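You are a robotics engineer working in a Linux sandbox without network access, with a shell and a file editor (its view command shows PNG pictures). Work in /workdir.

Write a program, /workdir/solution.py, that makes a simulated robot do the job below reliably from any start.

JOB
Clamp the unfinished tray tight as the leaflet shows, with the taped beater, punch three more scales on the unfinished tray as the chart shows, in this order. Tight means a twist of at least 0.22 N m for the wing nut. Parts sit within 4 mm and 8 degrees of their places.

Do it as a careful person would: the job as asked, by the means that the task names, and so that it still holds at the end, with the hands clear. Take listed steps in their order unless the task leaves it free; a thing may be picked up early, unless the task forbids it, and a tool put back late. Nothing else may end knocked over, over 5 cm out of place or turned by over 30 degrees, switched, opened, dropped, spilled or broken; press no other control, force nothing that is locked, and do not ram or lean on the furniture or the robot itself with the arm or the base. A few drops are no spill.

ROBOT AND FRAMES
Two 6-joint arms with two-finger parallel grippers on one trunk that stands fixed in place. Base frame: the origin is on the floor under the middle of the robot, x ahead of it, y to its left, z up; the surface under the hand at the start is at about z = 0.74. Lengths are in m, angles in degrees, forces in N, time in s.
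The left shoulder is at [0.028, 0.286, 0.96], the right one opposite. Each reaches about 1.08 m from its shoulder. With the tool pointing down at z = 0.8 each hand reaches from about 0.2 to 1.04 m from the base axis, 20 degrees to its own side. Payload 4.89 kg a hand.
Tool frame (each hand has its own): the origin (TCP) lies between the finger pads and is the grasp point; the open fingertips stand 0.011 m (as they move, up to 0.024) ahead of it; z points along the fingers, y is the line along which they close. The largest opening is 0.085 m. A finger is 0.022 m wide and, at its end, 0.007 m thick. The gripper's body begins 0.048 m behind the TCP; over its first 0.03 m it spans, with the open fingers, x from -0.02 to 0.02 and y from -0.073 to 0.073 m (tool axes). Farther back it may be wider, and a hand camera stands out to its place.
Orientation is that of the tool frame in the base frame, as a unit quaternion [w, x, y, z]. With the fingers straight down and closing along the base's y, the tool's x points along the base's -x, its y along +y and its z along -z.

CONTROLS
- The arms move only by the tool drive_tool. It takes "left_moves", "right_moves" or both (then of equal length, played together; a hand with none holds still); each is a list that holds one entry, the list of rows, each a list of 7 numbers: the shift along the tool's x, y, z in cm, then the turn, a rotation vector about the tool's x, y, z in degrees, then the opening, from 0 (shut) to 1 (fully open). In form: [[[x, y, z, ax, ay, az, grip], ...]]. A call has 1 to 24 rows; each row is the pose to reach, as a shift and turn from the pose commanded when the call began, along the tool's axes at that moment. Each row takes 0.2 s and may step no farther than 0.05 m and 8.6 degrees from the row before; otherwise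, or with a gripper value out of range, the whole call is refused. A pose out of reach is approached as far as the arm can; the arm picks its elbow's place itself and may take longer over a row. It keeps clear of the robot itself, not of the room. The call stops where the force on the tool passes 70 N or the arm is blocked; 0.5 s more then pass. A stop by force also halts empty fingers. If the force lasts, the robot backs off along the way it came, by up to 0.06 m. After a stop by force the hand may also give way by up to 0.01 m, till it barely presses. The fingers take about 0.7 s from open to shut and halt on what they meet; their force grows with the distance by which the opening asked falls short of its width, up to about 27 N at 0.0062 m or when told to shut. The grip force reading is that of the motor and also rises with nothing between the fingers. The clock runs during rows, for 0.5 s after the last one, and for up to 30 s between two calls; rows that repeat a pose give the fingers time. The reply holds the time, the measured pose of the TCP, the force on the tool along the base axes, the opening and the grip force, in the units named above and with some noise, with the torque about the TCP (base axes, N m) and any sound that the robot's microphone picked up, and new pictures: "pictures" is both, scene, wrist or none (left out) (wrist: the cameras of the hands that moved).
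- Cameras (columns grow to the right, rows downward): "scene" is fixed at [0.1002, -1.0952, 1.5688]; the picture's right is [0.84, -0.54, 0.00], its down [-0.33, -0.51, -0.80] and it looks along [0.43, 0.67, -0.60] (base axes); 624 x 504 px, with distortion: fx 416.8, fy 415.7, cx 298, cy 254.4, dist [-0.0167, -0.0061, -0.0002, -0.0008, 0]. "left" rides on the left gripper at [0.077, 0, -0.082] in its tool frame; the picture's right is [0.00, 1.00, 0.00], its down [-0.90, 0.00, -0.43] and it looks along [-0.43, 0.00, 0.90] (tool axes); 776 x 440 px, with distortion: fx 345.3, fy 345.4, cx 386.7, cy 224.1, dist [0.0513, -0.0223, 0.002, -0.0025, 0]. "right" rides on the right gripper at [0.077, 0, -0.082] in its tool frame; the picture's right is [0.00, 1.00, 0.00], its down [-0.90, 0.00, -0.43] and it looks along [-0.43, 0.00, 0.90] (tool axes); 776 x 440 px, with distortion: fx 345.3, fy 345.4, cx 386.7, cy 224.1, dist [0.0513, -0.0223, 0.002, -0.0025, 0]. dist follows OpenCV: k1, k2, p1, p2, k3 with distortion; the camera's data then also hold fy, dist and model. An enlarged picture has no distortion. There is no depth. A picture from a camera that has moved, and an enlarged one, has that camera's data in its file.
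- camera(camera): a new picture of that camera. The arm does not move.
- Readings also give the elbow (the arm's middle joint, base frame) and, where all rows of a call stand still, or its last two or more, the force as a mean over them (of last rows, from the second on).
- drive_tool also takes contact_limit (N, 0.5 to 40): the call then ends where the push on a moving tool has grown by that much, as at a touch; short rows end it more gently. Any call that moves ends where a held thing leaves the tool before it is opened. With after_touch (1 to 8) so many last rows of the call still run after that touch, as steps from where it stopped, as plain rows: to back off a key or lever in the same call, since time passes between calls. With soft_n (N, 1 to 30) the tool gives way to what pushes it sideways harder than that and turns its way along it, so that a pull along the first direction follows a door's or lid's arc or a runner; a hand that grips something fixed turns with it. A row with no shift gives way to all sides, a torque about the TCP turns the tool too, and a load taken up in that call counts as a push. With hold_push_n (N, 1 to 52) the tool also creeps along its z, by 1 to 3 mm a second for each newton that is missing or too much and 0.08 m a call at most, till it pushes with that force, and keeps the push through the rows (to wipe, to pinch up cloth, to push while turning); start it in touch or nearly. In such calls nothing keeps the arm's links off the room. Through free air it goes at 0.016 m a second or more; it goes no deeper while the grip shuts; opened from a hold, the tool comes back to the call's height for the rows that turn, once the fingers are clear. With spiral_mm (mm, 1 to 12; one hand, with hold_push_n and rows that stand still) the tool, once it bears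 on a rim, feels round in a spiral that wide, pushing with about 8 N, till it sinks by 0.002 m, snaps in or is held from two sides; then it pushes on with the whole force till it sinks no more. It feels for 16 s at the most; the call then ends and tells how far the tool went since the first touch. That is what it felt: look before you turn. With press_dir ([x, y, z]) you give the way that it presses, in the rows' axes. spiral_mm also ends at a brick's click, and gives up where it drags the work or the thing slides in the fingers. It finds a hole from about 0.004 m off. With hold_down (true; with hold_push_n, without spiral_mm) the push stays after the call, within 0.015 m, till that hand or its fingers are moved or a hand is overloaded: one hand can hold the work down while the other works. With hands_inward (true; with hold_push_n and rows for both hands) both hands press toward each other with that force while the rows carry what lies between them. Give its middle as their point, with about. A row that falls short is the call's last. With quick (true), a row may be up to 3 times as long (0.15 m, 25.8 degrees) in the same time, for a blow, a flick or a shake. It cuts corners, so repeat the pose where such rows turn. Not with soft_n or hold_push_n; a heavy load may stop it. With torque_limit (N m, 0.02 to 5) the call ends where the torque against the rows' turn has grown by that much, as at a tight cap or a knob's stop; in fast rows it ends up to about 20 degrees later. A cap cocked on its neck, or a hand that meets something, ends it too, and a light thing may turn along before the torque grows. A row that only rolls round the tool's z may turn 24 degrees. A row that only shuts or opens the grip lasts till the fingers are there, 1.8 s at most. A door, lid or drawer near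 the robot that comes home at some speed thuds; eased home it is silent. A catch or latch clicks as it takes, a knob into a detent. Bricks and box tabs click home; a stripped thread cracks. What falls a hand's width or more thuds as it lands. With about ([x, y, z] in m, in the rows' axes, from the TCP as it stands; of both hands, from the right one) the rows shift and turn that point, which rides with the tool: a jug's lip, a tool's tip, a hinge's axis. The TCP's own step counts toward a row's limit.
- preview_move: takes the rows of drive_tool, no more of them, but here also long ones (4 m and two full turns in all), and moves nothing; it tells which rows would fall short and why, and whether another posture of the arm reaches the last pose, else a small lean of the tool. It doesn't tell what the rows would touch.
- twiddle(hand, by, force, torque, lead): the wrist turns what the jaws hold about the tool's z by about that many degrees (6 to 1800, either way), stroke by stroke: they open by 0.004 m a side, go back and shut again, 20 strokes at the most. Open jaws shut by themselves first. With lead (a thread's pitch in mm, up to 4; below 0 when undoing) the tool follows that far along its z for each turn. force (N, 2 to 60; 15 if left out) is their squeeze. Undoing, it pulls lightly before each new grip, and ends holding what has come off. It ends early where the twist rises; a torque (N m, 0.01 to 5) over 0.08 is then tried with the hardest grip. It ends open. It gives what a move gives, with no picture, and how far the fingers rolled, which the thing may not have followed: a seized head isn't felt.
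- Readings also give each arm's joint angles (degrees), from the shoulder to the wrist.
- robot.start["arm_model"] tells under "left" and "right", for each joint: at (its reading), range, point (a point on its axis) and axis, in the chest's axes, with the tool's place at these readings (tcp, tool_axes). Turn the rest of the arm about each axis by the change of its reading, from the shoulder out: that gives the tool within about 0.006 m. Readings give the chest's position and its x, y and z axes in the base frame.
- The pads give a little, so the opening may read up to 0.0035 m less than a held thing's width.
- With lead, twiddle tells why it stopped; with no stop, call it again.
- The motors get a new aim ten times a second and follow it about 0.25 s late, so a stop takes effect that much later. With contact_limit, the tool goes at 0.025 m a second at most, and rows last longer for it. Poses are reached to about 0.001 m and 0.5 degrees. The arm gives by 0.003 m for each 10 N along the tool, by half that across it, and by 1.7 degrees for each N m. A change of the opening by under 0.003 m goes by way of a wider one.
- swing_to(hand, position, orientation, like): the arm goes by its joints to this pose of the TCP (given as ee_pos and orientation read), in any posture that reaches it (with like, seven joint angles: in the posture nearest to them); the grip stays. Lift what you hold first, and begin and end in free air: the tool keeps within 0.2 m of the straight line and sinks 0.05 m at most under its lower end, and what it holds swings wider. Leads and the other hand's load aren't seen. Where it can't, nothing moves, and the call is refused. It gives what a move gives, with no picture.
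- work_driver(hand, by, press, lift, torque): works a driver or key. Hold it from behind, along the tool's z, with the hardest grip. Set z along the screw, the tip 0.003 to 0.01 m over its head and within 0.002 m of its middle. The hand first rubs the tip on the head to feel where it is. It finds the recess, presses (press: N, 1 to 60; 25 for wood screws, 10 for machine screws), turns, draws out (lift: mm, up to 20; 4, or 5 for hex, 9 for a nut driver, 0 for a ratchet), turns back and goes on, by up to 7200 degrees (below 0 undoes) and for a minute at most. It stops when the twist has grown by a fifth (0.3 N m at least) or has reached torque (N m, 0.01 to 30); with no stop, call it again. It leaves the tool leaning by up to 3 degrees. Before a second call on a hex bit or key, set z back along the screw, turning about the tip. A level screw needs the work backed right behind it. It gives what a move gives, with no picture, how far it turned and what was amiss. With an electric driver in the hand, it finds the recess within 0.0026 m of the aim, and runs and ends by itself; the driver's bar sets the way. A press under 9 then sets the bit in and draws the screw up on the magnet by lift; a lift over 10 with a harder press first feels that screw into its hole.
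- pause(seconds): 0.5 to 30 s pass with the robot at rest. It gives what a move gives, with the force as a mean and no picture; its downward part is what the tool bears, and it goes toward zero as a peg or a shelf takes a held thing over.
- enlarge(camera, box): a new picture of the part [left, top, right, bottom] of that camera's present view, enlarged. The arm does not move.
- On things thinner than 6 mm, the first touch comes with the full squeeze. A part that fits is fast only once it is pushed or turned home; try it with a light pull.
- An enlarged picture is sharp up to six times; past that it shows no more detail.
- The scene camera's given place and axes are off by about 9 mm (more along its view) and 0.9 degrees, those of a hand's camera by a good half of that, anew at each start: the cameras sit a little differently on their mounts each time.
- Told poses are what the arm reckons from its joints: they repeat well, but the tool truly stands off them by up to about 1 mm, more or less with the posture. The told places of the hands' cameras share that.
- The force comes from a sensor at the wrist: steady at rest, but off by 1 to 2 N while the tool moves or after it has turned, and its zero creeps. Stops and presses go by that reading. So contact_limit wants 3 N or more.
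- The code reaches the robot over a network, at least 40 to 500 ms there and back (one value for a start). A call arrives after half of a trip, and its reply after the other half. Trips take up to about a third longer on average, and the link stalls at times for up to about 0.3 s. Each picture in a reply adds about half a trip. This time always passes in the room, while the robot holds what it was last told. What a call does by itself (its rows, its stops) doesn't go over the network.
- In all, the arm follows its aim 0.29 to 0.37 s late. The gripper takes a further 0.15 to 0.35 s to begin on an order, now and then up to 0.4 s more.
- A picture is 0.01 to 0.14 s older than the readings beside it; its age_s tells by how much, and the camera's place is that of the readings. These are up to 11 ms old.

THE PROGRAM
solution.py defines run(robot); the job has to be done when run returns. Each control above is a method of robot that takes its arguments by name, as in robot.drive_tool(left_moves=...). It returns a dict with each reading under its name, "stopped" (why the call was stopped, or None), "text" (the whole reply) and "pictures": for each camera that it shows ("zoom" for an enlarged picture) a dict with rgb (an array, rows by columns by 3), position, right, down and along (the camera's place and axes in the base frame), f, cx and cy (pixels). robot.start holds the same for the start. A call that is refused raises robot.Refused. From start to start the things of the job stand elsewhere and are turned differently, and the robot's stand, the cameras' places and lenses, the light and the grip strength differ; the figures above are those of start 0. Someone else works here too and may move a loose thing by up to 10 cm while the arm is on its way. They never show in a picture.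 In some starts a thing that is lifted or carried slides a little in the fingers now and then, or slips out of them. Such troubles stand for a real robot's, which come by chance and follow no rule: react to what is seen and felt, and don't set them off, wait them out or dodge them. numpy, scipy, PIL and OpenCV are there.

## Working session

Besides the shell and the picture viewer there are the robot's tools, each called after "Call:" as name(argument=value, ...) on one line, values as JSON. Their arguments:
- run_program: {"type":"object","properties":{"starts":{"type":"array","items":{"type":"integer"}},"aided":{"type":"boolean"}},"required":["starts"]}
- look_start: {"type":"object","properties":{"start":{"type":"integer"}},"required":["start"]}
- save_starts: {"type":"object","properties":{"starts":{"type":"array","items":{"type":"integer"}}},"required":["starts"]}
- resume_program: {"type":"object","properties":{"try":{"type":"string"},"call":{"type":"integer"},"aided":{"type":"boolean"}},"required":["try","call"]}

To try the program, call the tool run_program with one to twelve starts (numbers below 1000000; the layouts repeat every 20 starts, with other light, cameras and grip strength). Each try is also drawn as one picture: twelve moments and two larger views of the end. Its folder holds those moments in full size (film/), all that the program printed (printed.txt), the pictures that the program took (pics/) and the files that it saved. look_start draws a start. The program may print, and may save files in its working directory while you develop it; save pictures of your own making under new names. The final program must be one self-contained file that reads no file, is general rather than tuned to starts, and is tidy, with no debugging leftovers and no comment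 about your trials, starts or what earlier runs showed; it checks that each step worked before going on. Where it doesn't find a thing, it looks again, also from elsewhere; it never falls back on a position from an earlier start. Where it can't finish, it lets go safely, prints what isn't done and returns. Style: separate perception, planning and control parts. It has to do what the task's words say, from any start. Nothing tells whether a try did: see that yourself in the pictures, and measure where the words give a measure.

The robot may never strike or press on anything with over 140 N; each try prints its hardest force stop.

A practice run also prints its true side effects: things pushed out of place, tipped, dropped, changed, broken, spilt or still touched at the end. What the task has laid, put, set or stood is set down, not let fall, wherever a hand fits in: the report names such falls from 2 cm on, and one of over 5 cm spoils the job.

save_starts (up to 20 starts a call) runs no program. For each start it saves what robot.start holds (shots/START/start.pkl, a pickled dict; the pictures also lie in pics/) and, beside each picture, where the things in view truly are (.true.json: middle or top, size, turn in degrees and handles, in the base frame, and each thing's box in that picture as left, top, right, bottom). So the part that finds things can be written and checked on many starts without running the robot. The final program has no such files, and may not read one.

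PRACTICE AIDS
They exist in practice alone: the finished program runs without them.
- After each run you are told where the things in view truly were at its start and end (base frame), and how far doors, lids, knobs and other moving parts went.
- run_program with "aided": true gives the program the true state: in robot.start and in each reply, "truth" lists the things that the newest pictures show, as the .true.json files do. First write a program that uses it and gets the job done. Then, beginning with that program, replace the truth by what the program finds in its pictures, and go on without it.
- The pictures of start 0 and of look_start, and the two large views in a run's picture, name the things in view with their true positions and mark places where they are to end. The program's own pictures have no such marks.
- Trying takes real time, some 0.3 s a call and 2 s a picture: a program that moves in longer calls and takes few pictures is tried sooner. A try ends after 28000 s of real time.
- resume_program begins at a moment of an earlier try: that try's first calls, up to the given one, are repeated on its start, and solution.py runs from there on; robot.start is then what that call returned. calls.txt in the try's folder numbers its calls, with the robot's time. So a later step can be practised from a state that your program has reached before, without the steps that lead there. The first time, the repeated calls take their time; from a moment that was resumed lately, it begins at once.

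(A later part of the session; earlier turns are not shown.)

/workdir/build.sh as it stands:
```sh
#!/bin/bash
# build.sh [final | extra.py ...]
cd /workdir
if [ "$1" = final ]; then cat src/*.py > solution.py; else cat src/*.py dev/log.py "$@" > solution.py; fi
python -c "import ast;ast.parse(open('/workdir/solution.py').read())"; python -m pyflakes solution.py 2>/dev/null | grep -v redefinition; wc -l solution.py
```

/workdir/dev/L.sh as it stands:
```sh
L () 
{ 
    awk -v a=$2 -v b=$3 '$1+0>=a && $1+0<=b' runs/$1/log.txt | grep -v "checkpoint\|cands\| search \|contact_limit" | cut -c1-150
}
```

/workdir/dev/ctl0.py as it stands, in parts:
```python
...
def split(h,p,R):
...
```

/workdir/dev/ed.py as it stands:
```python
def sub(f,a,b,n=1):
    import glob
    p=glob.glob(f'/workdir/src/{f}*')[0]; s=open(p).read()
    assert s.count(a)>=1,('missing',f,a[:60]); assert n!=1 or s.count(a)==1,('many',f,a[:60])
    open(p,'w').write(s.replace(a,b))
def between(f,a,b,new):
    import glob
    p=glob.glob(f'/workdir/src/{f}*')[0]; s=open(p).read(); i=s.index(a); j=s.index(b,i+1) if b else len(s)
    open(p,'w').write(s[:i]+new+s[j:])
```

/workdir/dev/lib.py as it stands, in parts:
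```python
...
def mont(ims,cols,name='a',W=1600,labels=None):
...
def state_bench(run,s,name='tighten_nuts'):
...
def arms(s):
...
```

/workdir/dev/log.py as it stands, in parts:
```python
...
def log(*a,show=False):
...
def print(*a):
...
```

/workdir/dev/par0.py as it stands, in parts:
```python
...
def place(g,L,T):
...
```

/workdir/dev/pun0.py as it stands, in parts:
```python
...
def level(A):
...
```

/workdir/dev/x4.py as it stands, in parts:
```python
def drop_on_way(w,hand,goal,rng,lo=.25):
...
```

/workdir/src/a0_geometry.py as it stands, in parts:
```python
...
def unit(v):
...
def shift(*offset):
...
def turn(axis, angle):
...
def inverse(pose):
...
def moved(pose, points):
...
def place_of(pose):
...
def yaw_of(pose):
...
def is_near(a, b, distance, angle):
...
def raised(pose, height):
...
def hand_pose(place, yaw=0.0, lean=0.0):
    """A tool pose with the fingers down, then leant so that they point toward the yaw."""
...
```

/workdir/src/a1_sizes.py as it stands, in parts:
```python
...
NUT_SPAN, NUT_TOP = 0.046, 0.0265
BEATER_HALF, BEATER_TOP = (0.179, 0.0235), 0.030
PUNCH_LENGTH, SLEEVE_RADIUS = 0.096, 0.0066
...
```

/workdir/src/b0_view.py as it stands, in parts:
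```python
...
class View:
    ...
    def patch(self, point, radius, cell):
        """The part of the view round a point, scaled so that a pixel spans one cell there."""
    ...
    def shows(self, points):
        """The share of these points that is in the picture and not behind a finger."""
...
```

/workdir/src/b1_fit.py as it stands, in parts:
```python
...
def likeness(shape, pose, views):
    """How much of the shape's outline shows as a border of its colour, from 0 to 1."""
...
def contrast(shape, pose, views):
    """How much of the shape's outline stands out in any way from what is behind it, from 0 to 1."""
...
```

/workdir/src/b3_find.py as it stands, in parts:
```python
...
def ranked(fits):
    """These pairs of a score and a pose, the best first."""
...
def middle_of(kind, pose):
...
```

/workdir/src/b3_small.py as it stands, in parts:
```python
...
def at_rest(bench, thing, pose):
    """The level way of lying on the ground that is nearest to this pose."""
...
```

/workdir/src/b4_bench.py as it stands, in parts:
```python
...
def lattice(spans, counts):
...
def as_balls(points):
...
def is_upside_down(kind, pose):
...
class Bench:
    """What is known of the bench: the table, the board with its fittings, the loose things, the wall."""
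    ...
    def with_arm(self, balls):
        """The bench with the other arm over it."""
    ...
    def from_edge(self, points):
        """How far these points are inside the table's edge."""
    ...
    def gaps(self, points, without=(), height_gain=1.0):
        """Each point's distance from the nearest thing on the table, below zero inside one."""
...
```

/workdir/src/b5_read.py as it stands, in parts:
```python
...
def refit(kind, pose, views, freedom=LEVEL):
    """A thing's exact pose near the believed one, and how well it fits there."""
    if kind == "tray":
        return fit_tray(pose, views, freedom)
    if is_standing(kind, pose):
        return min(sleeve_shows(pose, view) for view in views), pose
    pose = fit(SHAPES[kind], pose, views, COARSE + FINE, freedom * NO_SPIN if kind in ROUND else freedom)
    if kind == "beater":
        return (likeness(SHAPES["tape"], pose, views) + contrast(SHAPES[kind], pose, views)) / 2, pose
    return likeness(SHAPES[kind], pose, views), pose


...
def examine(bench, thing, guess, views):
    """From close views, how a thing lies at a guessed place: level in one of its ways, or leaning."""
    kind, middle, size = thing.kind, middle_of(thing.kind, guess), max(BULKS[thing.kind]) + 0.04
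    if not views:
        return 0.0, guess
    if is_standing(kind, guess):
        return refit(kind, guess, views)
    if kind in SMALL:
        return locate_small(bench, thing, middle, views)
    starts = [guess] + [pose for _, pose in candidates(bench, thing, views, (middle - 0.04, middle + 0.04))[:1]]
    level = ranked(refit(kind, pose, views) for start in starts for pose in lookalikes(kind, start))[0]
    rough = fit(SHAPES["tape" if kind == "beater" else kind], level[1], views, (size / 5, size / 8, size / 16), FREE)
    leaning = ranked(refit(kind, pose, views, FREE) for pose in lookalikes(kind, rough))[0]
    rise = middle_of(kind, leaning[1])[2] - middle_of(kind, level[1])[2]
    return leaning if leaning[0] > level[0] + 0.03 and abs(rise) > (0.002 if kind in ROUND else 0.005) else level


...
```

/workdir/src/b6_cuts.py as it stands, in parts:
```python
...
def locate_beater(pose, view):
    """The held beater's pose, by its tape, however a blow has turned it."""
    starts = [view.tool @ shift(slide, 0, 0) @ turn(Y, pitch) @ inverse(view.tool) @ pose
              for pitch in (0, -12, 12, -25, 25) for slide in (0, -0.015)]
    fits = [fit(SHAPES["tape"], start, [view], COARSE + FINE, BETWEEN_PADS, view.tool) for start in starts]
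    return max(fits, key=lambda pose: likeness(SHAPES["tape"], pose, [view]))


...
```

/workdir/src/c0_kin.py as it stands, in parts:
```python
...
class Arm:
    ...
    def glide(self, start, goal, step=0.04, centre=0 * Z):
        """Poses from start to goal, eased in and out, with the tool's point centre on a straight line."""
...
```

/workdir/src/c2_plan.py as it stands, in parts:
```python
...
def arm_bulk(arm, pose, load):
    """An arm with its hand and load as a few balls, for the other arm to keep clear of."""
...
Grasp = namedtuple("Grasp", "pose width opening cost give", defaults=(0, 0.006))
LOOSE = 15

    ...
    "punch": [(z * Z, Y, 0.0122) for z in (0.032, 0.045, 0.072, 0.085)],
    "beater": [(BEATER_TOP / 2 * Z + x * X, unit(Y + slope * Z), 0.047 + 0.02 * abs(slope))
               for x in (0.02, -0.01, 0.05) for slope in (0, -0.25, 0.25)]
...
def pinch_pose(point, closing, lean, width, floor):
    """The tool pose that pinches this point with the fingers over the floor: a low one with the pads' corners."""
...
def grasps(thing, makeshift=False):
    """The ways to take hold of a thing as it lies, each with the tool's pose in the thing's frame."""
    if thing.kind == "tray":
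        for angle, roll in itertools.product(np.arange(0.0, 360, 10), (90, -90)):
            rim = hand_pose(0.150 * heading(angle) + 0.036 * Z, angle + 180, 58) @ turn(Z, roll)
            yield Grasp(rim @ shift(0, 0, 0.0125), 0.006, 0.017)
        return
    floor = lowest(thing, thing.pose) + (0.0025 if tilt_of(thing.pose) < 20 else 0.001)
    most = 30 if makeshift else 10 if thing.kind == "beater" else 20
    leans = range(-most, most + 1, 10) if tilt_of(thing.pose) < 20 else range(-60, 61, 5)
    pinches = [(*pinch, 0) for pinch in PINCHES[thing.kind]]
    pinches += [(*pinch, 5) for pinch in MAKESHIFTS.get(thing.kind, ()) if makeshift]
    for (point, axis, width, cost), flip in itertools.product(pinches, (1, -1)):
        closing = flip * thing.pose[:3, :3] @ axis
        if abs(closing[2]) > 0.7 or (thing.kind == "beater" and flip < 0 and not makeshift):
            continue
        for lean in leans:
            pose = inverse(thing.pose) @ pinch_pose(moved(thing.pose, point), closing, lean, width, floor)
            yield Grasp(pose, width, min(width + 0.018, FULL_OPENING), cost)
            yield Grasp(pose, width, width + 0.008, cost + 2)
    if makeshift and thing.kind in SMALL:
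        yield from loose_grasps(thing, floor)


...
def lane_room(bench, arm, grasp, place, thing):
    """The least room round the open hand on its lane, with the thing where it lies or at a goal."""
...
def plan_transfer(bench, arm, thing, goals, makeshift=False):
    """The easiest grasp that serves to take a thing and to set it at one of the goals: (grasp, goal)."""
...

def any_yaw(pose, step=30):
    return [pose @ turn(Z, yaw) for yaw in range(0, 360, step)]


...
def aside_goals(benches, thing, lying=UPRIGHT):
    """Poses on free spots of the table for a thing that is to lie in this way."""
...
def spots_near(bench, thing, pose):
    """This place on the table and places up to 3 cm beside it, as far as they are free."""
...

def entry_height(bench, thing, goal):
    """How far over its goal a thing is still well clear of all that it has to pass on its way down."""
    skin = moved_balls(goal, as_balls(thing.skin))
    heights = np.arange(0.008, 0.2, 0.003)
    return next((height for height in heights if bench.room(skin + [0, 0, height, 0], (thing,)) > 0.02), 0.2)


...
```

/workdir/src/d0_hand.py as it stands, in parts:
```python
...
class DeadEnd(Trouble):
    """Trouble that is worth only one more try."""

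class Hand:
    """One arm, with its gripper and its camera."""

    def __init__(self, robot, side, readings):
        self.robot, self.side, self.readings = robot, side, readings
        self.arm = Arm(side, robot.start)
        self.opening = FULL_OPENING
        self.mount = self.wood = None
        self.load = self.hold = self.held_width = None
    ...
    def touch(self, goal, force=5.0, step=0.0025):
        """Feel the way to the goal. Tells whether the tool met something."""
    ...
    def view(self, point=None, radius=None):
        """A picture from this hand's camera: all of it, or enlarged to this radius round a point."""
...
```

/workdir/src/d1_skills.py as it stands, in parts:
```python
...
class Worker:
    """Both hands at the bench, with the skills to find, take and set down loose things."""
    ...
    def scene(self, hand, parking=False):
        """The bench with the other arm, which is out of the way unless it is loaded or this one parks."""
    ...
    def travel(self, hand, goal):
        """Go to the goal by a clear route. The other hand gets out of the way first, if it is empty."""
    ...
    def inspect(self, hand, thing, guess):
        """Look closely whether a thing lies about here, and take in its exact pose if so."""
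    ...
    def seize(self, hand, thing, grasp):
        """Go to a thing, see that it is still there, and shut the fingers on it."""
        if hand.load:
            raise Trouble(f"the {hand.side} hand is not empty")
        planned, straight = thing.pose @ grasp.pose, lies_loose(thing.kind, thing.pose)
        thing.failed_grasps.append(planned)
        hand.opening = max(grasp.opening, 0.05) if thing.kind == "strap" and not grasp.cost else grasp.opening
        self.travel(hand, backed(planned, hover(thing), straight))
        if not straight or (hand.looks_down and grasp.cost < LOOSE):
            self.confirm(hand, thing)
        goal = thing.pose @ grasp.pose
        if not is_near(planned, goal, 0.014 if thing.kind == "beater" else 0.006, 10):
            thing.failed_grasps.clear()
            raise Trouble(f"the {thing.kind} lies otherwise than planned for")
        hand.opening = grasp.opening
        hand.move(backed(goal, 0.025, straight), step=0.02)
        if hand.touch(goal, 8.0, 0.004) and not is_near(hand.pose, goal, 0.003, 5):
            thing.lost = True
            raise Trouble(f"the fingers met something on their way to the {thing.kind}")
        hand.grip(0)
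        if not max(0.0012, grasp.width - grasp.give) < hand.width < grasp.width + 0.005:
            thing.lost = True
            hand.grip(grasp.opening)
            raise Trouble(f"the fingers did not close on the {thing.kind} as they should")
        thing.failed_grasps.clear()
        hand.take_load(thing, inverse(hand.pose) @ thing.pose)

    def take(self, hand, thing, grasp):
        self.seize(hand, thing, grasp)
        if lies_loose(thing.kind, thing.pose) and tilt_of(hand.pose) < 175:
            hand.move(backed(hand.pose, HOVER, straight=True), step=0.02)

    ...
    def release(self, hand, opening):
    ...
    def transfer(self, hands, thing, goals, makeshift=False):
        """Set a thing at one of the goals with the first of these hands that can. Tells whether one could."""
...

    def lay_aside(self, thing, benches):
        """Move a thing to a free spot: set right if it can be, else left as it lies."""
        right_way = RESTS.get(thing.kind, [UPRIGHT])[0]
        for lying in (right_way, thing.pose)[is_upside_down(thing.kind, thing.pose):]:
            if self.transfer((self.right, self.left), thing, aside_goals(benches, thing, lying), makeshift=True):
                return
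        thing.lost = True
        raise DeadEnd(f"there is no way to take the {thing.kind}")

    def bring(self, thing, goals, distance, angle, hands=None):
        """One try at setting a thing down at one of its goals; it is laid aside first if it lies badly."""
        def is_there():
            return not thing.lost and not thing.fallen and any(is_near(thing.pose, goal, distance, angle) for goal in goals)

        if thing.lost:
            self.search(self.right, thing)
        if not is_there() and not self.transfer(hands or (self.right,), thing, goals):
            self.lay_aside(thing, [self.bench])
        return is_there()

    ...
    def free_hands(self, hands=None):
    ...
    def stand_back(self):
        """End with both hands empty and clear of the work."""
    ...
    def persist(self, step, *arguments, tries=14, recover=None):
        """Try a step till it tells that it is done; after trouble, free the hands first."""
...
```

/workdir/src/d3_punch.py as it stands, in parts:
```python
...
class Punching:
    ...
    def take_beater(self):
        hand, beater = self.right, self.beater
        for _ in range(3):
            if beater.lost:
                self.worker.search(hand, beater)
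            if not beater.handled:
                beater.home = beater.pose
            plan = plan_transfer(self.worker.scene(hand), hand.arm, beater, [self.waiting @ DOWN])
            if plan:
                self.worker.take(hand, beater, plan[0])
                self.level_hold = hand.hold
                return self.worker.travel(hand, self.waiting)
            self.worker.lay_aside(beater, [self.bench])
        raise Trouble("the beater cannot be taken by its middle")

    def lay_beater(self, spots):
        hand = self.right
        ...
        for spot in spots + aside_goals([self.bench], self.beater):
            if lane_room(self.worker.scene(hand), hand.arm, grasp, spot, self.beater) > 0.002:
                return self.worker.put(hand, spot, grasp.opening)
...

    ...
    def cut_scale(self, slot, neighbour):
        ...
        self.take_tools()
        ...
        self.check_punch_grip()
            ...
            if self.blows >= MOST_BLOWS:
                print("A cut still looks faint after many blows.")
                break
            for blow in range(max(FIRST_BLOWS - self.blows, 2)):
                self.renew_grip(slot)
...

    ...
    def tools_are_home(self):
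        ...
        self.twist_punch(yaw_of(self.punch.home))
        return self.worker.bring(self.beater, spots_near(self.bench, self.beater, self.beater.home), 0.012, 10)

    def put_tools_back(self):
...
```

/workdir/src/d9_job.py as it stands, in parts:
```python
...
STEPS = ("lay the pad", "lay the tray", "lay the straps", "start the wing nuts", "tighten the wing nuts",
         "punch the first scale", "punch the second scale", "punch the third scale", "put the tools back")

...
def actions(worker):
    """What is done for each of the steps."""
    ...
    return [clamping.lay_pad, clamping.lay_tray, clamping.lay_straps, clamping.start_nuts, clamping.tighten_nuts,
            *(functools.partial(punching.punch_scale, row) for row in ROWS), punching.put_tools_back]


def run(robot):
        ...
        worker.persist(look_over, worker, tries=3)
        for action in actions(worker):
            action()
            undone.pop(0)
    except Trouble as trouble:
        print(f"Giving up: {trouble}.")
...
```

```bash
cd /workdir; cat src/d2_clamp.py; . dev/L.sh; for s in 93 95 96; do grep -B3 "Trying again: the fingers did not close on the strap" runs/049_start$s/log.txt | cut -c1-140; done; grep -B3 "Trying again: the fingers met something on their way to the pad" runs/049_start98/log.txt runs/048_start83/log.txt | cut -c25-170
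```

```text
# ---- Clamping the tray -----------------------------------------------------------------

THREAD_START, NUT_SEAT, THREAD_PITCH = -0.0152, -0.0227, 0.00125
FORK_PLAY = 44
TIGHT = 0.42


def rolls(angle, step):
    return [turn(Z, part) for part in np.linspace(0, angle, int(np.ceil(abs(angle) / step)) + 1)[1:]]


def screwed(nut, angle):
    """A nut's pose after it has been turned clockwise by this angle."""
    return raised(nut, -THREAD_PITCH * angle / 360) @ turn(Z, -angle)


class Clamping:
    """The leaflet's steps: the pad, the tray, two straps, two wing nuts."""

    def __init__(self, worker):
        self.worker, self.bench, self.hand = worker, worker.bench, worker.right
        self.tray_seat = self.bench.board @ shift(0, 0, BOARD_TOP + PAD_TOP) @ turn(Z, -90)
        self.nuts = []

    def seats(self, kind, stud):
        stud = shift(place_of(stud)) @ turn(Z, yaw_of(self.bench.board) + 90)
        if kind == "strap":
            return any_yaw(raised(stud, HEEL_TOP - STUD_TOP), 180)
        return any_yaw(raised(stud, THREAD_START), 30)

    def lay_pad(self):
        goals = any_yaw(raised(self.bench.board, BOARD_TOP), 30)
        self.worker.persist(self.worker.bring, self.bench.one("pad"), goals, 0.003, 16)

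    def keep_in_reach(self, part):
        """Lay a part aside if the tray, once it is on the pad, would leave no room to take it."""
        if part.lost:
            self.worker.search(self.hand, part)
        later = self.worker.scene(self.hand).after({self.bench.one("tray"): self.tray_seat})
        if plan_transfer(later, self.hand.arm, part, self.seats(part.kind, self.bench.studs[0])):
            return True
        self.worker.lay_aside(part, [self.bench, later])
        return False

    def seat_tray(self, tray):
        """Set the tray on the pad, then push it to the very middle with the fingertips at its rim."""
        hand, middle = self.hand, place_of(self.tray_seat)
        if not self.worker.bring(tray, [self.tray_seat], 0.011, 5):
            return False
        if not is_near(tray.pose, self.tray_seat, 0.0016, 5):
            for way in heading(np.arange(45.0, 360, 90)):
                if (place_of(tray.pose) - middle) @ way > 0.0008:
                    rim = middle + (TRAY_RADIUS + 0.0092) * way + (TRAY_TOP + 0.015) * Z
                    goal = hand_pose(rim, wrap(bearing(way), 180))
                    hand.opening = 0.002
                    self.worker.travel(hand, shift(0.016 * way) @ goal)
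                    hand.touch(goal, 15.0, 0.002)
                    hand.move(shift(0.008 * way) @ goal, shift(0.008 * way + HOVER * Z) @ goal)
            self.worker.inspect(hand, tray, self.tray_seat)
        return not tray.lost and is_near(tray.pose, self.tray_seat, 0.002, 5)

    def lay_tray(self):
        for part in self.bench.all("nut") + self.bench.all("strap"):
            self.worker.persist(self.keep_in_reach, part)
        self.worker.persist(self.seat_tray, self.bench.one("tray"))

    def fit_pair(self, kind, angle):
        """Put one part of this kind over each stud, the left one on the left."""
        parts = sorted(self.bench.all(kind), key=lambda part: -part.pose[1, 3])
        for part, stud in zip(parts, self.bench.studs):
            self.worker.persist(self.worker.bring, part, self.seats(kind, stud), 0.003, angle)
        return parts

    def lay_straps(self):
        self.fit_pair("strap", 6)

    def start_nuts(self):
        self.nuts = list(zip(self.fit_pair("nut", 16), self.bench.studs))

    def over_nut(self, nut, stud, offset, lowest):
        """The upright hand on the stud's axis at the nut's height, turned by offset from its wings."""
        ahead = bearing(place_of(stud) - self.hand.arm.base) - 15
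        yaw = ahead + lowest + (yaw_of(nut.pose) + offset - ahead - lowest) % 180
        return hand_pose((*stud[:2, 3], nut.pose[2, 3] + 0.0285), yaw), yaw - ahead - lowest

    def reach_nut(self, nut, stud, offset, lowest, opening):
        """See how the wings stand and bring the open fingers down round them."""
        hand = self.hand
        hand.opening = 0.06
        self.worker.travel(hand, raised(self.over_nut(nut, stud, offset, lowest)[0], HOVER))
        score, pose = wing_pose(nut.pose, hand.view(nut.middle(), 0.045))
        if score < 0.3:
            raise Trouble("the wing nut is not to be seen on its stud")
        nut.pose = pose
        goal, stroke = self.over_nut(nut, stud, offset, lowest)
        hand.opening = opening
        hand.move(raised(goal, 0.03), step=0.04)
        if hand.touch(goal, 8.0, 0.004):
            raise Trouble("the fingers met the wing nut")
        return stroke

    def run_down(self, nut, stud):
        """Turn a nut by half turns, pinched by its wing tips, till it all but bears on its strap."""
        hand = self.hand
        stroke = self.reach_nut(nut, stud, 90, -90, 0.058)
        back = [shift(0, 0, THREAD_PITCH * angle / 360) @ turn(Z, -angle) for angle in np.linspace(0, 180, 9)]
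        hand.grip(0)
        while hand.width > 0.04:
            left = (nut.pose[2, 3] - stud[2, 3] - NUT_SEAT) / THREAD_PITCH * 360
            before, stroke = hand.pose, np.clip(left, 1, stroke)
            stiff = hand.drive(rolls(stroke, 23), torque_limit=0.45)
            turned = apart(before, hand.pose)[1]
            nut.pose = screwed(nut.pose, turned)
            if stiff or left - turned < 10:
                break
            stroke = 180
            hand.drive(back + back[-1:] * 2, [0.058] * 10 + [0])
        hand.grip(0.058)
        hand.move(raised(hand.pose, 0.04))
        return nut.pose[2, 3] - stud[2, 3] < NUT_SEAT + THREAD_PITCH / 2

    def tighten(self, nut, stud, most):
        """Turn a nut by this angle at most, the fingers a fork behind its wings. Gives the twist felt."""
        hand = self.hand
        most = min(self.reach_nut(nut, stud, 0, -20, 0.028) + 125, FORK_PLAY + most)
        first = hand.arm.attitude(hand.pose)[2]
        hand.drive(rolls(30, 15) + [turn(Z, 30)] * 2)
        idle = hand.reading("ft_torque")[2]
        hand.drive(rolls(most - 30, max(2.2, (most - 30) / 23)), torque_limit=0.2)
        for _ in range(30):
            hand.drive([turn(Z, 2)] * 3)
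            twist, turned = hand.reading("ft_torque")[2] - idle, first - hand.arm.attitude(hand.pose)[2]
            if twist >= TIGHT or turned > most:
                break
        nut.pose = screwed(nut.pose, max(turned - FORK_PLAY, 0))
        hand.drive(rolls(-30, 15))
        hand.move(raised(hand.pose, 0.04))
        return twist

    def tighten_nuts(self):
        """Bring both nuts down, then tighten them in turns, a little at a time, so that the tray stays level."""
        for nut in self.nuts:
            self.worker.persist(self.run_down, *nut, tries=4)
        twists = [TIGHT / 2] * 2
        for nut in self.nuts[::-1] * 8:
            twists.append(self.tighten(*nut, 100 if max(twists[-2:]) < 0.08 else 35))
            if min(twists[-3:]) >= TIGHT:
                return self.worker.persist(self.tray_sits, self.bench.one("tray"), tries=2)
        raise Trouble("the wing nuts do not come tight")

    def tray_sits(self, tray):
        self.worker.inspect(self.hand, tray, self.tray_seat)
        return not tray.lost and is_near(tray.pose, self.tray_seat, 0.004, 8)


 339.4  confirm 114 strap 0.97 (700.0,-109.5,740.0 y-135.2 t0.0) err[-0.   1.5  0. ] yaw-0.2 tilt 0.0/0 
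 344.2   touch False left [-0.1  0.5 -0.1] F [-1.3  0.3 -0.6]
 348.2 take 118 strap (700.1,-109.4,766.4 y-135.3 t179.6) w 0.0419 cost 0 !the fingers did not close on the strap as they should
 348.2 Trying again: the fingers did not close on the strap as they should.
 262.2  confirm 99 strap 0.97 (365.8,-421.1,740.0 y91.5 t0.0) err[-0.2 -0.1  0. ] yaw-0.5 tilt 0.0/0 
 266.9   touch False left [-0.  -0.2 -0.1] F [ 0.3 -0.1 -0.6]
 269.8 take 103 strap (365.8,-421.3,766.5 y91.6 t180.0) w 0.0423 cost 0 !the fingers did not close on the strap as they should
 269.8 Trying again: the fingers did not close on the strap as they should.
 258.0  confirm 90 strap 0.98 (422.6,-409.8,740.0 y-20.8 t0.0) err[0.6 0.2 0. ] yaw0.2 tilt 0.0/0 
 263.3   touch False left [ 0.3 -0.  -0. ] F [ 0.   0.3 -0.2]
 266.9 take 94 strap (425.7,-410.9,767.2 y159.3 t170.1) w 0.0424 cost 0 !the fingers did not close on the strap as they should
 266.9 Trying again: the fingers did not close on the strap as they should.
- 109.7    call 37 ['contact_limit'] stopped in row 9 (right hand): the force on the tool changed by as much as was asked; the commanded pose now 
- 112.2   touch True left [-0.1  0.1  7.3] F [-0.6 -0.1  0.8]
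- 112.2 take 37 pad (720.5,-133.0,770.7 y178.9 t179.6) w 0.0691 cost 0 !the fingers met something on their way to the pad
: 112.2 Trying again: the fingers met something on their way to the pad.

- 105.1    call 37 ['contact_limit'] stopped in row 9 (right hand): the force on the tool changed by as much as was asked; the commanded pose now 
- 107.5   touch True left [ 0.1 -0.1  7. ] F [0.4 0.1 1.9]
- 107.5 take 37 pad (778.7,-375.8,770.4 y177.3 t179.8) w 0.0692 cost 0 !the fingers met something on their way to the pad
: 107.5 Trying again: the fingers met something on their way to the pad.
```

```bash
cd /workdir; for s in 049_start93 049_start95 049_start96 048_start89; do grep -A12 "Trying again: the fingers did not close on the strap" runs/$s/log.txt | grep "inspect" | head -1| cut -c1-140; done; for s in 049_start98 048_start83; do grep -B4 -A12 "Trying again: the fingers met something on their way to the pad" runs/$s/log.txt | grep "inspect\|confirm" | head -2| cut -c1-140; done; grep -n "spots_near" src/*.py | cut -c1-120; sed -n 1,14p src/b6_cuts.py
```

```text
 408.5  inspect 132 strap 0.96 (783.2,-143.5,740.0 y48.1 t0.0) err[0.2 1.5 0. ] yaw0.1 tilt 0.0/0 
 322.1  inspect 117 strap 0.88 (352.2,-517.9,740.0 y-93.8 t0.0) err[0.2 0.1 0. ] yaw0.2 tilt 0.0/0 
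 325.1  inspect 108 strap 0.90 (456.2,-450.2,740.0 y-25.7 t0.0) err[ 0.2 -0.2  0. ] yaw0.3 tilt 0.0/0 
 301.2  inspect 111 strap 0.90 (417.6,-480.9,740.0 y-177.6 t0.0) err[-0.4  1.1  0. ] yaw0.4 tilt 0.0/0 
 107.7  confirm 35 pad 0.65 (721.9,-67.1,740.0 y-1.1 t0.0) err[ 0.9 -0.1  0. ] yaw30.9 tilt 0.0/0 
 138.2  inspect 49 pad 0.90 (725.3,-127.0,740.0 y2.4 t0.0) err[1.3 0.  0. ] yaw37.4 tilt 0.0/0 
 103.2  confirm 35 pad 0.90 (781.7,-309.8,740.0 y-2.7 t0.0) err[0.7 0.2 0. ] yaw-37.7 tilt 0.0/0 
 132.3  inspect 49 pad 0.94 (821.0,-349.3,740.0 y0.9 t0.0) err[ 1.  -0.3  0. ] yaw-35.1 tilt 0.0/0 
src/c2_plan.py:251:def spots_near(bench, thing, pose):
src/d3_punch.py:54:        self.lay_beater(spots_near(self.bench, self.beater, self.beater.home))
src/d3_punch.py:229:        return self.worker.bring(self.beater, spots_near(self.bench, self.beater, self.beater.home),
# ---- The tools at work, and their cuts -------------------------------------------------


def tie_to_tray(view, tray):
    """Shift a view so that the chasing shows exactly where the tray is believed to be."""
    offsets = lattice(((-0.005, 0.005), (-0.005, 0.005), (0, 0)), (21, 21, 1))
    pixels = view.project(moved(tray, np.vstack(FIELD + RINGS)) + offsets[:, None])
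    lines = line_map(view, view.on_level([np.array(view.rgb.shape[1::-1]) / 2], tray[2, 3] + tray_height(0))[0])
    hits = sample(lines, pixels).sum(1) / (sample(view.clear, pixels).sum(1) + 30)
    rough = shift(offsets[hits.argmax()]) @ tray
    seen = fit(SHAPES["chasing"], rough, [view], (0.0012, 0.0008), np.array([0.003, 0.003, 0, 0, 0, 0]))
    view.pose = tray @ inverse(seen) @ view.pose
```

```bash
cd /workdir/dev; export OMP_NUM_THREADS=1; cat > e1.py <<'E'
from ed import *
sub('b5_read','''        return (likeness(SHAPES["tape"], pose, views) + contrast(SHAPES[kind], pose, views)) / 2, pose
''','''        weight = max(view.shows(moved(pose, TAPE)) for view in views) ** 2 / 2
        scores = likeness(SHAPES["tape"], pose, views), contrast(SHAPES[kind], pose, views)
        return np.dot(scores, (weight, 1 - weight)), pose
''')
sub('b5_read','''    rise = middle_of(kind, leaning[1])[2] - middle_of(kind, level[1])[2]
    return leaning if leaning[0] > level[0] + 0.03 and abs(rise) > (0.002 if kind in ROUND else 0.005) else level''',
'''    risen = abs(middle_of(kind, leaning[1]) - middle_of(kind, level[1]))[2] > (0.002 if kind in ROUND else 0.005)
    return leaning if leaning[0] - level[0] > (0.03 if risen else np.inf if kind in ROUND else 0.1) else level''')
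sub('b6_cuts','''however a blow has turned it."""''','''however a blow has turned it. None if the tape does not show."""''')
sub('b6_cuts','''    return max(fits, key=lambda pose: likeness(SHAPES["tape"], pose, [view]))''','''    score, seen = ranked((likeness(SHAPES["tape"], one, [view]), one) for one in fits)[0]
    return seen if score > 0.3 else None''')
sub('a1_sizes','BEATER_HALF, BEATER_TOP = (0.179, 0.0235), 0.030','BEATER_HALF, BEATER_TOP, BEATER_BALANCE = (0.179, 0.0235), 0.030, np.array([0.027, 0, 0.015])')
sub('c2_plan','LOOSE = 15','MAKESHIFT, LOOSE = 5, 15')
sub('c2_plan','[(*pinch, 5) for','[(*pinch, MAKESHIFT) for')
between('c2_plan','    "beater": [(BEATER_TOP / 2 * Z + x * X, unit','}\nHANDY','''    "beater": [(BEATER_BALANCE + x * X, *side) for x in (0, -0.025, 0.025) for side in ((Y, 0.047), (Z, 0.030))]
              + [(BEATER_BALANCE, unit(Y + slope * Z), 0.052) for slope in (-0.25, 0.25)],
''')
sub('c2_plan','''def any_yaw(''','''def crosswise_pinch(beater, x, flip=1):
    """The upright pinch across the beater at this place along it, however it lies."""
    closing = flip * unit(np.cross(Z, beater.pose[:3, 0]))
    width = np.ptp(moved(beater.pose, SHAFT) @ closing)
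    pose = pinch_pose(moved(beater.pose, x * X + BEATER_TOP / 2 * Z), closing, 0, width, TABLE + 0.003)
    return Grasp(inverse(beater.pose) @ pose, width, width + 0.014, MAKESHIFT, width - 0.024)


def plan_slide(bench, arm, beater):
    """The shortest way to draw the beater, unlifted, to where its middle can be taken: (grasp, goal) or None."""
    def room(pose):
        return bench.room(as_balls(moved(raised(pose, 0.002), beater.skin)), (beater,))

    def fits(grasp, poses, least):
        return all(lane_room(bench, arm, grasp, pose, beater) > least for pose in poses)

    middle, tightest = crosswise_pinch(beater, -0.02), min(room(beater.pose) - 0.002, 0.003)
    pinches = [crosswise_pinch(beater, x, flip) for x in (-0.085, 0.07, -0.13, 0.12) for flip in (1, -1)]
    pinches = [pinch for pinch in pinches if fits(pinch, [beater.pose], 0.002)]
    ways = sorted(lattice(((-0.15, 0.15), (-0.05, 0.05), (0, 0)), (21, 11, 1)), key=lambda way: abs(way) @ (1, 3, 0))
    for way in () if fits(middle, [beater.pose], 0.008) else moved(turn(Z, yaw_of(beater.pose)), ways):
        path = [shift(share * way) @ beater.pose for share in np.linspace(0.2, 1, 5)]
        if (bench.from_edge(moved(path[-1], BEATER_BALANCE))[0] > 0.045 and fits(middle, path[-1:], 0.009)
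                and min(map(room, path)) > tightest):
            for least, pinch in itertools.product((0.006, 0.002), pinches):
                if fits(pinch, [beater.pose, *path], least):
                    return pinch, path[-1]
    return None


def any_yaw(''')
between('c2_plan','def spots_near','\n\n\ndef entry_height','''def spots_near(bench, thing, pose):
    """This place on the table and places up to 3.6 cm from it, as far as they are free. The nearest come first."""
    offsets = sorted(lattice(((-0.03, 0.03), (-0.03, 0.03), (0, 0)), (5, 7, 1)), key=np.linalg.norm)
    spots = [pose @ shift(offset) for offset in offsets if np.linalg.norm(offset) < 0.0365]
    inland = min(bench.from_edge(place_of(pose))[0], 0.035)
    return [spot for spot in spots if bench.from_edge(place_of(spot))[0] >= inland
            and bench.gaps(moved(spot, thing.skin), (thing,)).min() > 0.003]''')
sub('d0_hand','''class Hand:''','''class Flaw(Exception):
    """A step came out badly and cannot be mended, but the job can go on."""


class Hand:''')
sub('d1_skills','''        if not max(0.0012, grasp.width - grasp.give) < hand.width < grasp.width + 0.005:
''','''        if not self.has_hold(hand, thing, grasp):
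''')
sub('d1_skills','''    def take(self, hand, thing, grasp):''','''    def has_hold(self, hand, thing, grasp):
        """Whether the shut fingers are as far apart as they should be and, on the beater, at the right place."""
        if thing.kind == "beater" and grasp.cost < MAKESHIFT:
            seen = locate_beater(thing.pose, hand.view())
            if seen is None or not is_near(seen, thing.pose, 0.01, 8):
                return False
        return max(0.0012, grasp.width - grasp.give) < hand.width < grasp.width + 0.005

    def take(self, hand, thing, grasp):''')
between('d1_skills','    def lay_aside','\n\n    def bring','''    def slide_free(self, beater):
        """Draw the beater away from what is beside it. Tells whether a hand could."""
        for hand in (self.right, self.left):
            plan = plan_slide(self.scene(hand), hand.arm, beater)
            if plan:
                grasp, goal = plan
                self.seize(hand, beater, grasp)
                hand.touch(goal @ inverse(hand.hold), 15.0, 0.005)
                self.release(hand, grasp.opening)
                self.inspect(hand, beater, beater.pose)
                return True
        return False

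    def lay_aside(self, thing, benches):
        """Move a thing to a free spot: set right if it can be, else left as it lies."""
        right_way, slides = RESTS.get(thing.kind, [UPRIGHT])[0], thing.kind == "beater"
        if slides and is_near(thing.pose, at_rest(self.bench, thing, thing.pose), 0.003, 2) and self.slide_free(thing):
            return
        for lying in (right_way, thing.pose)[is_upside_down(thing.kind, thing.pose):]:
            if self.transfer((self.right, self.left), thing, aside_goals(benches, thing, lying), makeshift=True):
                return
        if not slides or not self.slide_free(thing):
            thing.lost = True
            raise DeadEnd(f"there is no way to take the {thing.kind}")''')
sub('d3_punch','''                print("A cut still looks faint after many blows.")
                break
''','''                raise Flaw("a cut still looks faint after many blows")
''')
sub('d3_punch','''        for _ in range(3):
            if beater.lost:''','''        for _ in range(5):
            if beater.lost:''')
sub('d2_clamp','return self.worker.persist(self.tray_sits, self.bench.one("tray"), tries=2)','return self.check_tray()')
sub('d2_clamp','''self.tray_seat, 0.004, 8)
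''','''self.tray_seat, 0.004, 8)

    def check_tray(self):
        self.worker.persist(self.tray_sits, self.bench.one("tray"), tries=2)
''')
sub('d9_job','"put the tools back")','"put the tools back",\n         "see that the tray still sits in its place")')
sub('d9_job','punching.put_tools_back]','punching.put_tools_back,\n            clamping.check_tray]')
sub('d9_job','''        for action in actions(worker):
            action()
            undone.pop(0)
''','''        for step, action in zip(STEPS, actions(worker)):
            try:
                action()
                undone.remove(step)
            except Flaw as flaw:
                print(f"Going on, though {flaw}.")
''')
E
python e1.py; cat > t46.py <<'E'
from lib import *
for d in sorted(glob.glob('../runs/04[89]_start??')):
    r,s=int(d[8:11]),int(d.split('start')[1]); b=state_bench(r,s); L,R=arms(s); th=b.one('beater')
    top=cv2.rectangle(np.zeros(b.inland.shape,np.uint8),cv2.boundingRect((b.inland>0).astype(np.uint8)),1,-1); b.inland=Bench(b.board,b.grid,top>0).inland
    sc=b.with_arm(arm_bulk(L,REST['left'],None)); W=b.board@hand_pose((0.03,-0.45,0.10),-20)@DOWN; t0=time.time()
    p=plan_transfer(sc,R,th,[W]); o=f'{s} direct {p and (p[0].cost,round(1000*lane_room(sc,R,p[0],th.pose,th)))}'
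    if not p:
        q=plan_slide(sc,R,th)
        if q:
            o+=f' slide x{q[0].pose[0,3]:.3f} room {lane_room(sc,R,q[0],th.pose,th):.3f} by {(place_of(q[1])-place_of(th.pose))[:2].round(3)} edge {b.from_edge(place_of(q[1])).round(3)}'; th.pose=q[1]
            p=plan_transfer(sc,R,th,[W]); o+=f' then {p and p[0].cost}'
    G=spots_near(b,th,th.home); th.pose=shift(.52,-.62,TABLE)@turn(Z,-45); q=plan_transfer(sc,R,th,G)
    g=Grasp(crosswise_pinch(th,-.02).pose,.047,.057); first=next((x for x in G if lane_room(sc,R,g,x,th)>.002),None)
    print(o,'back',q and (place_of(q[1])-place_of(th.home))[:2].round(3),None if first is None else (place_of(first)-place_of(th.home))[:2].round(3),f'{time.time()-t0:.0f}s')
E
timeout 550 python t46.py
```

```text
80 direct None slide x0.070 room 0.009 by [0.001 0.02 ] edge [0.066] then 0 back [0.031 0.018] [0.001 0.01 ] 1s
81 direct (0, 10) back [ 0.026 -0.018] [0. 0.] 1s
82 direct None slide x0.070 room 0.009 by [0.007 0.029] edge [0.058] then 0 back [-0.008  0.033] [0.005 0.019] 1s
83 direct (2, 8) back [0.031 0.008] [0. 0.] 1s
84 direct None slide x0.070 room 0.013 by [0.045 0.004] edge [0.07] then 0 back [0.029 0.013] [-0.002  0.02 ] 1s
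85 direct (0, 23) back [ 0.031 -0.019] [0. 0.] 1s
86 direct (0, 23) back [ 0.03  -0.011] [0. 0.] 1s
87 direct None slide x-0.130 room 0.022 by [0.019 0.016] edge [0.074] then 0 back [0.019 0.016] [0.017 0.006] 1s
89 direct None slide x0.120 room 0.009 by [-0.027  0.016] edge [0.07] then 0 back [-0.025  0.026] [0.002 0.01 ] 1s
90 direct None slide x-0.085 room 0.014 by [-0.045  0.004] edge [0.075] then 0 back [0.032 0.017] [0.001 0.01 ] 1s
91 direct (2, 9) back [0.029 0.013] [0. 0.] 1s
92 direct (0, 20) back [ 0.03 -0.01] [0. 0.] 1s
93 direct (0, 25) back [-0.03  -0.009] [0. 0.] 1s
94 direct (0, 9) back [ 0.03  -0.004] [0. 0.] 1s
95 direct None slide x0.070 room 0.010 by [0.075 0.005] edge [0.071] then 0 back [0.029 0.022] [-0.001  0.02 ] 1s
96 direct (0, 10) back [ 0.03  -0.002] [0. 0.] 1s
97 direct (0, 5) back [-0.022  0.025] [-0.002  0.01 ] 1s
98 direct (2, 13) back [0.03  0.009] [0. 0.] 1s
99 direct (2, 7) back [0.03 0.01] [0. 0.] 1s
```

```bash
cd /workdir/dev; export OMP_NUM_THREADS=1; cat > e1.py <<'E'
from ed import *
sub('d3_punch','spot, self.beater) > 0.002:','spot, self.beater) > 0.004:')
sub('d3_punch','self.beater.home), 0.012, 10)','self.beater.home), 0.008, 10)')
E
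python e1.py; cat x4.py x5.py; timeout 500 python cuts.py 49; python - <<'E'
from lib import *
F=sorted(glob.glob('../runs/049*/wall.png')); mont([cv2.imread(f)[::-1,::-1,::-1] for f in F],4,name='b',labels=[f[17:20] for f in F])
E
```

```text
def drop_on_way(w,hand,goal,rng,lo=.25):
    way=w.route(hand,goal); poses=[]
    for a,b in zip((hand.pose,*way),way): poses+=hand.arm.glide(a,b,.03,place_of(hand.hold))
    d=np.r_[0,np.cumsum([level_gap(place_of(a),place_of(b)) for a,b in zip(poses,poses[1:])])]
    k=min(np.searchsorted(d,d[-1]*rng.uniform(lo,1)),len(poses)-1); th=hand.load
    hand.follow(poses[:max(k-2,1)]); here=inverse(hand.pose); rest=(poses[max(k-2,1):]+[poses[-1]]*6)[:6]; rest=[raised(p,poses[k][2,3]-p[2,3]) for p in rest]
    th.pose=rest[3]@hand.hold; hand.forget_load(lost=True); hand.opening=min(.085,hand.width+.02); hand.drive([here@p for p in rest]); hand.move(raised(hand.pose,.05))
def experiment(robot):
    rng=np.random.default_rng(int(robot.start['pictures']['scene']['rgb'].astype(int).sum()))
    w=Worker(robot); w.persist(look_over,w,tries=3); A=actions(w); P=A[8].__self__; put=Worker.put; D['repeat']=5
    def bad(w,hand,goal,opening):
        th=hand.load
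        if th.kind in('strap','nut') and goal[2,3]>.81 and not hasattr(th,'was'):
            th.was=1; drop_on_way(w,hand,raised(goal,entry_height(w.bench,th,goal)+.012)@inverse(hand.hold),rng,.2); raise Trouble('slipped*')
        return put(w,hand,goal,opening)
    Worker.put=bad; A[0](); A[1]()
    for a in A[2:4]:
        try: a()
        except Trouble as e: print('FAILED',e); w.free_hands()
    try:
        for k in range(2):
            w.persist(lambda:(w.persist(P.house_punch),P.take_punch()),recover=P.put_tools_down)
            try: drop_on_way(w,w.left,raised(P.tray.pose@slot_pose(2,-8),.04)@inverse(w.left.hold),rng,0.25)
            except Trouble as e: log('x',e)
            log('DROP punch',show=True)
        w.persist(P.house_punch)
    except Trouble as e: print('FAILED',e)
    w.stand_back()
def experiment(robot):
    _run(robot); w=D['W']; B=place_of(w.bench.board)
    w.travel(w.right,hand_pose((B[0]+.02,B[1],1.17),0,50)); p=robot.camera(camera='right')['pictures']['right']['rgb']
    cv2.imwrite('wall.png',np.asarray(p,np.uint8)[...,::-1])
102 [-0.6  0.6] 0.68/0.39    [ 0.4 -1.2] 0.34/0.83    [-2.6  1. ] 0.00/0.83    blows 27 twists ['0.45', '0.42', '0.48']
104 [-1.6  0.8] 0.73/0.78    [-0.1 -0.1] 0.90/0.78    [-0.4  1.2] 0.73/0.83    blows 9 twists ['0.48000000000000004', '0.44', '0.44']
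106 [-0.6  0.8] 0.73/0.83    [ 0.3 -0.6] 0.73/0.83    [0.4 0. ] 0.78/0.88      blows 9 twists ['0.51', '0.43', '0.51']
107 [-0.5  1. ] 0.73/0.71    [-0.4 -0.3] 0.73/0.83    [0.1 0.3] 0.78/0.85      blows 9 twists ['0.43', '0.47', '0.43']
109 [-0.3  0. ] 0.73/0.00    [-0.6 -0.3] 0.68/0.78    [-0.1  0. ] 0.76/0.83    blows 9 twists ['0.43', '0.43', '0.43']
93 [-0.3  0.4] 0.73/0.83    [-1.4  0.1] 1.17/0.78    [0.1 0.5] 0.78/0.88      blows 9 twists ['0.43', '0.42', '0.44999999999999996']
94 [-0.5  0.1] 0.73/0.83    [0.1 0.3] 0.68/0.78      [0. 0.] 0.73/0.83        blows 9 twists ['0.43', '0.42', '0.47']
96 [-1.2  0.5] 0.73/0.61    [ 0.  -0.5] 0.68/0.83    [ 0.9 -0.4] 0.73/0.83    blows 9 twists ['0.44', '0.45999999999999996', '0.53']
97 [-1.   0.3] 0.68/0.78    [-0.4 -0.5] 0.68/0.78    [0.2 0. ] 0.73/0.83      blows 14 twists ['0.42', '0.51', '0.5']
98 [-1.   0.4] 0.73/0.51    [-1.   0.3] 0.73/0.88    [ 0.4 -0.1] 0.78/0.88    blows 9 twists ['0.42000000000000004', '0.43999999999999995', '0.45']
99 [-0.3 -0.3] 0.73/0.83    [ 0.5 -0.6] 0.80/0.83    [-0.3  0.1] 0.78/0.88    blows 9 twists ['0.42', '0.46', '0.45999999999999996']
```

View /workdir/view/b.png

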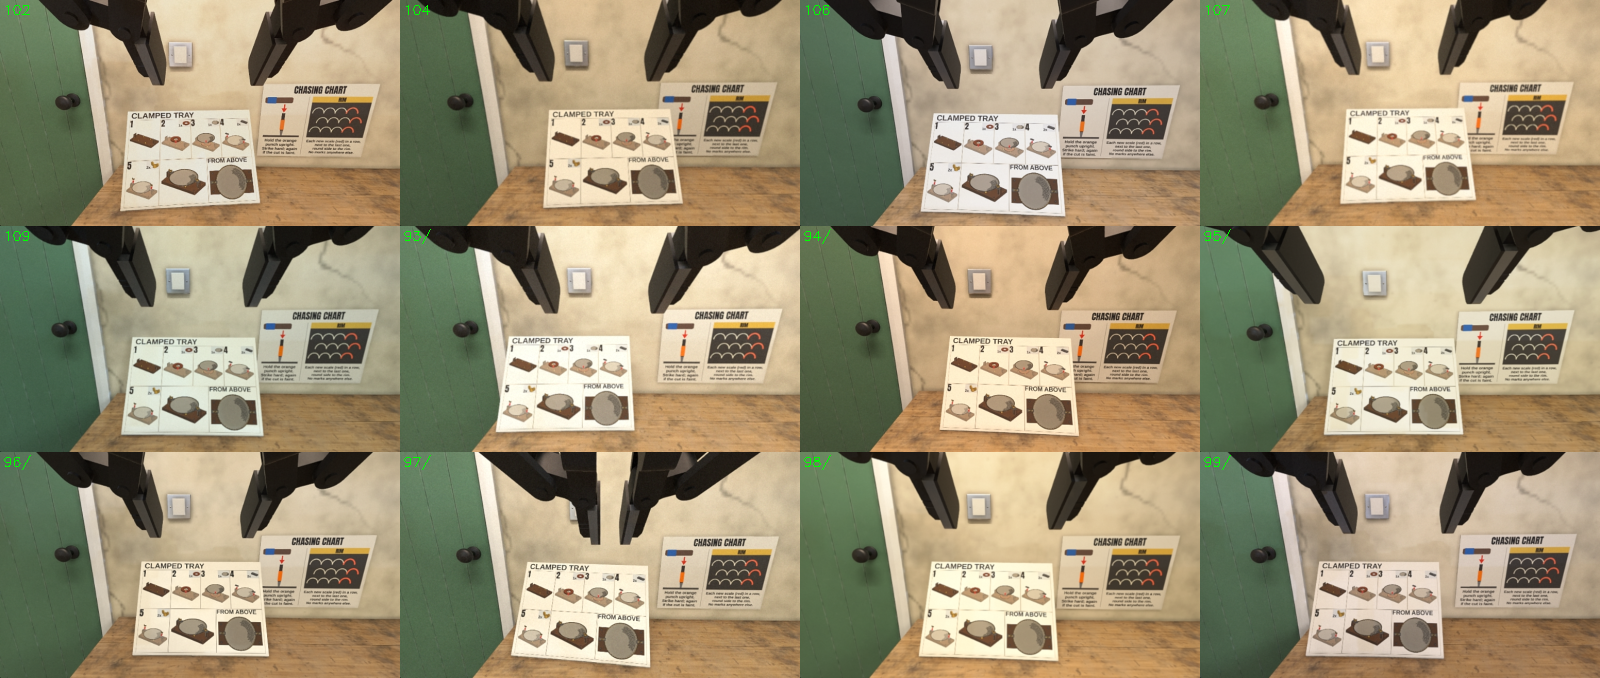

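```bash
cd /workdir; sed -n 1,7p dev/x4.py > dev/x6.py; cat >> dev/x6.py <<'E'
def experiment(robot):
    rng=np.random.default_rng(int(robot.start['pictures']['scene']['rgb'].astype(int).sum()))
    w=Worker(robot); w.persist(look_over,w,tries=3); A=actions(w); P=A[8].__self__
    for a in A[:5]: a()
    try:
        for k in range(3):
            w.persist(lambda:(P.take_beater(),),recover=P.put_tools_down)
            try:
                w.travel(w.right,raised(P.beater.home,.17)@inverse(w.right.hold)); a=w.right.pose
                mid=w.right.arm.glide(a,raised(P.waiting,a[2,3]-P.waiting[2,3]),.03,place_of(w.right.hold)); 
                drop_on_way(w,w.right,mid[int(len(mid)*.75)],rng,0.15)
            except Trouble as e: log('x',e,show=True); w.free_hands()
            log('DROP beater')
        P.put_tools_back(); A[9]()
    except Trouble as e: print('FAILED',e)
    w.stand_back()
patch(Worker,'slide_free',lambda r,w,b:log('slide',r))
E
./build.sh dev/x6.py
```

```text
2737 solution.py
```

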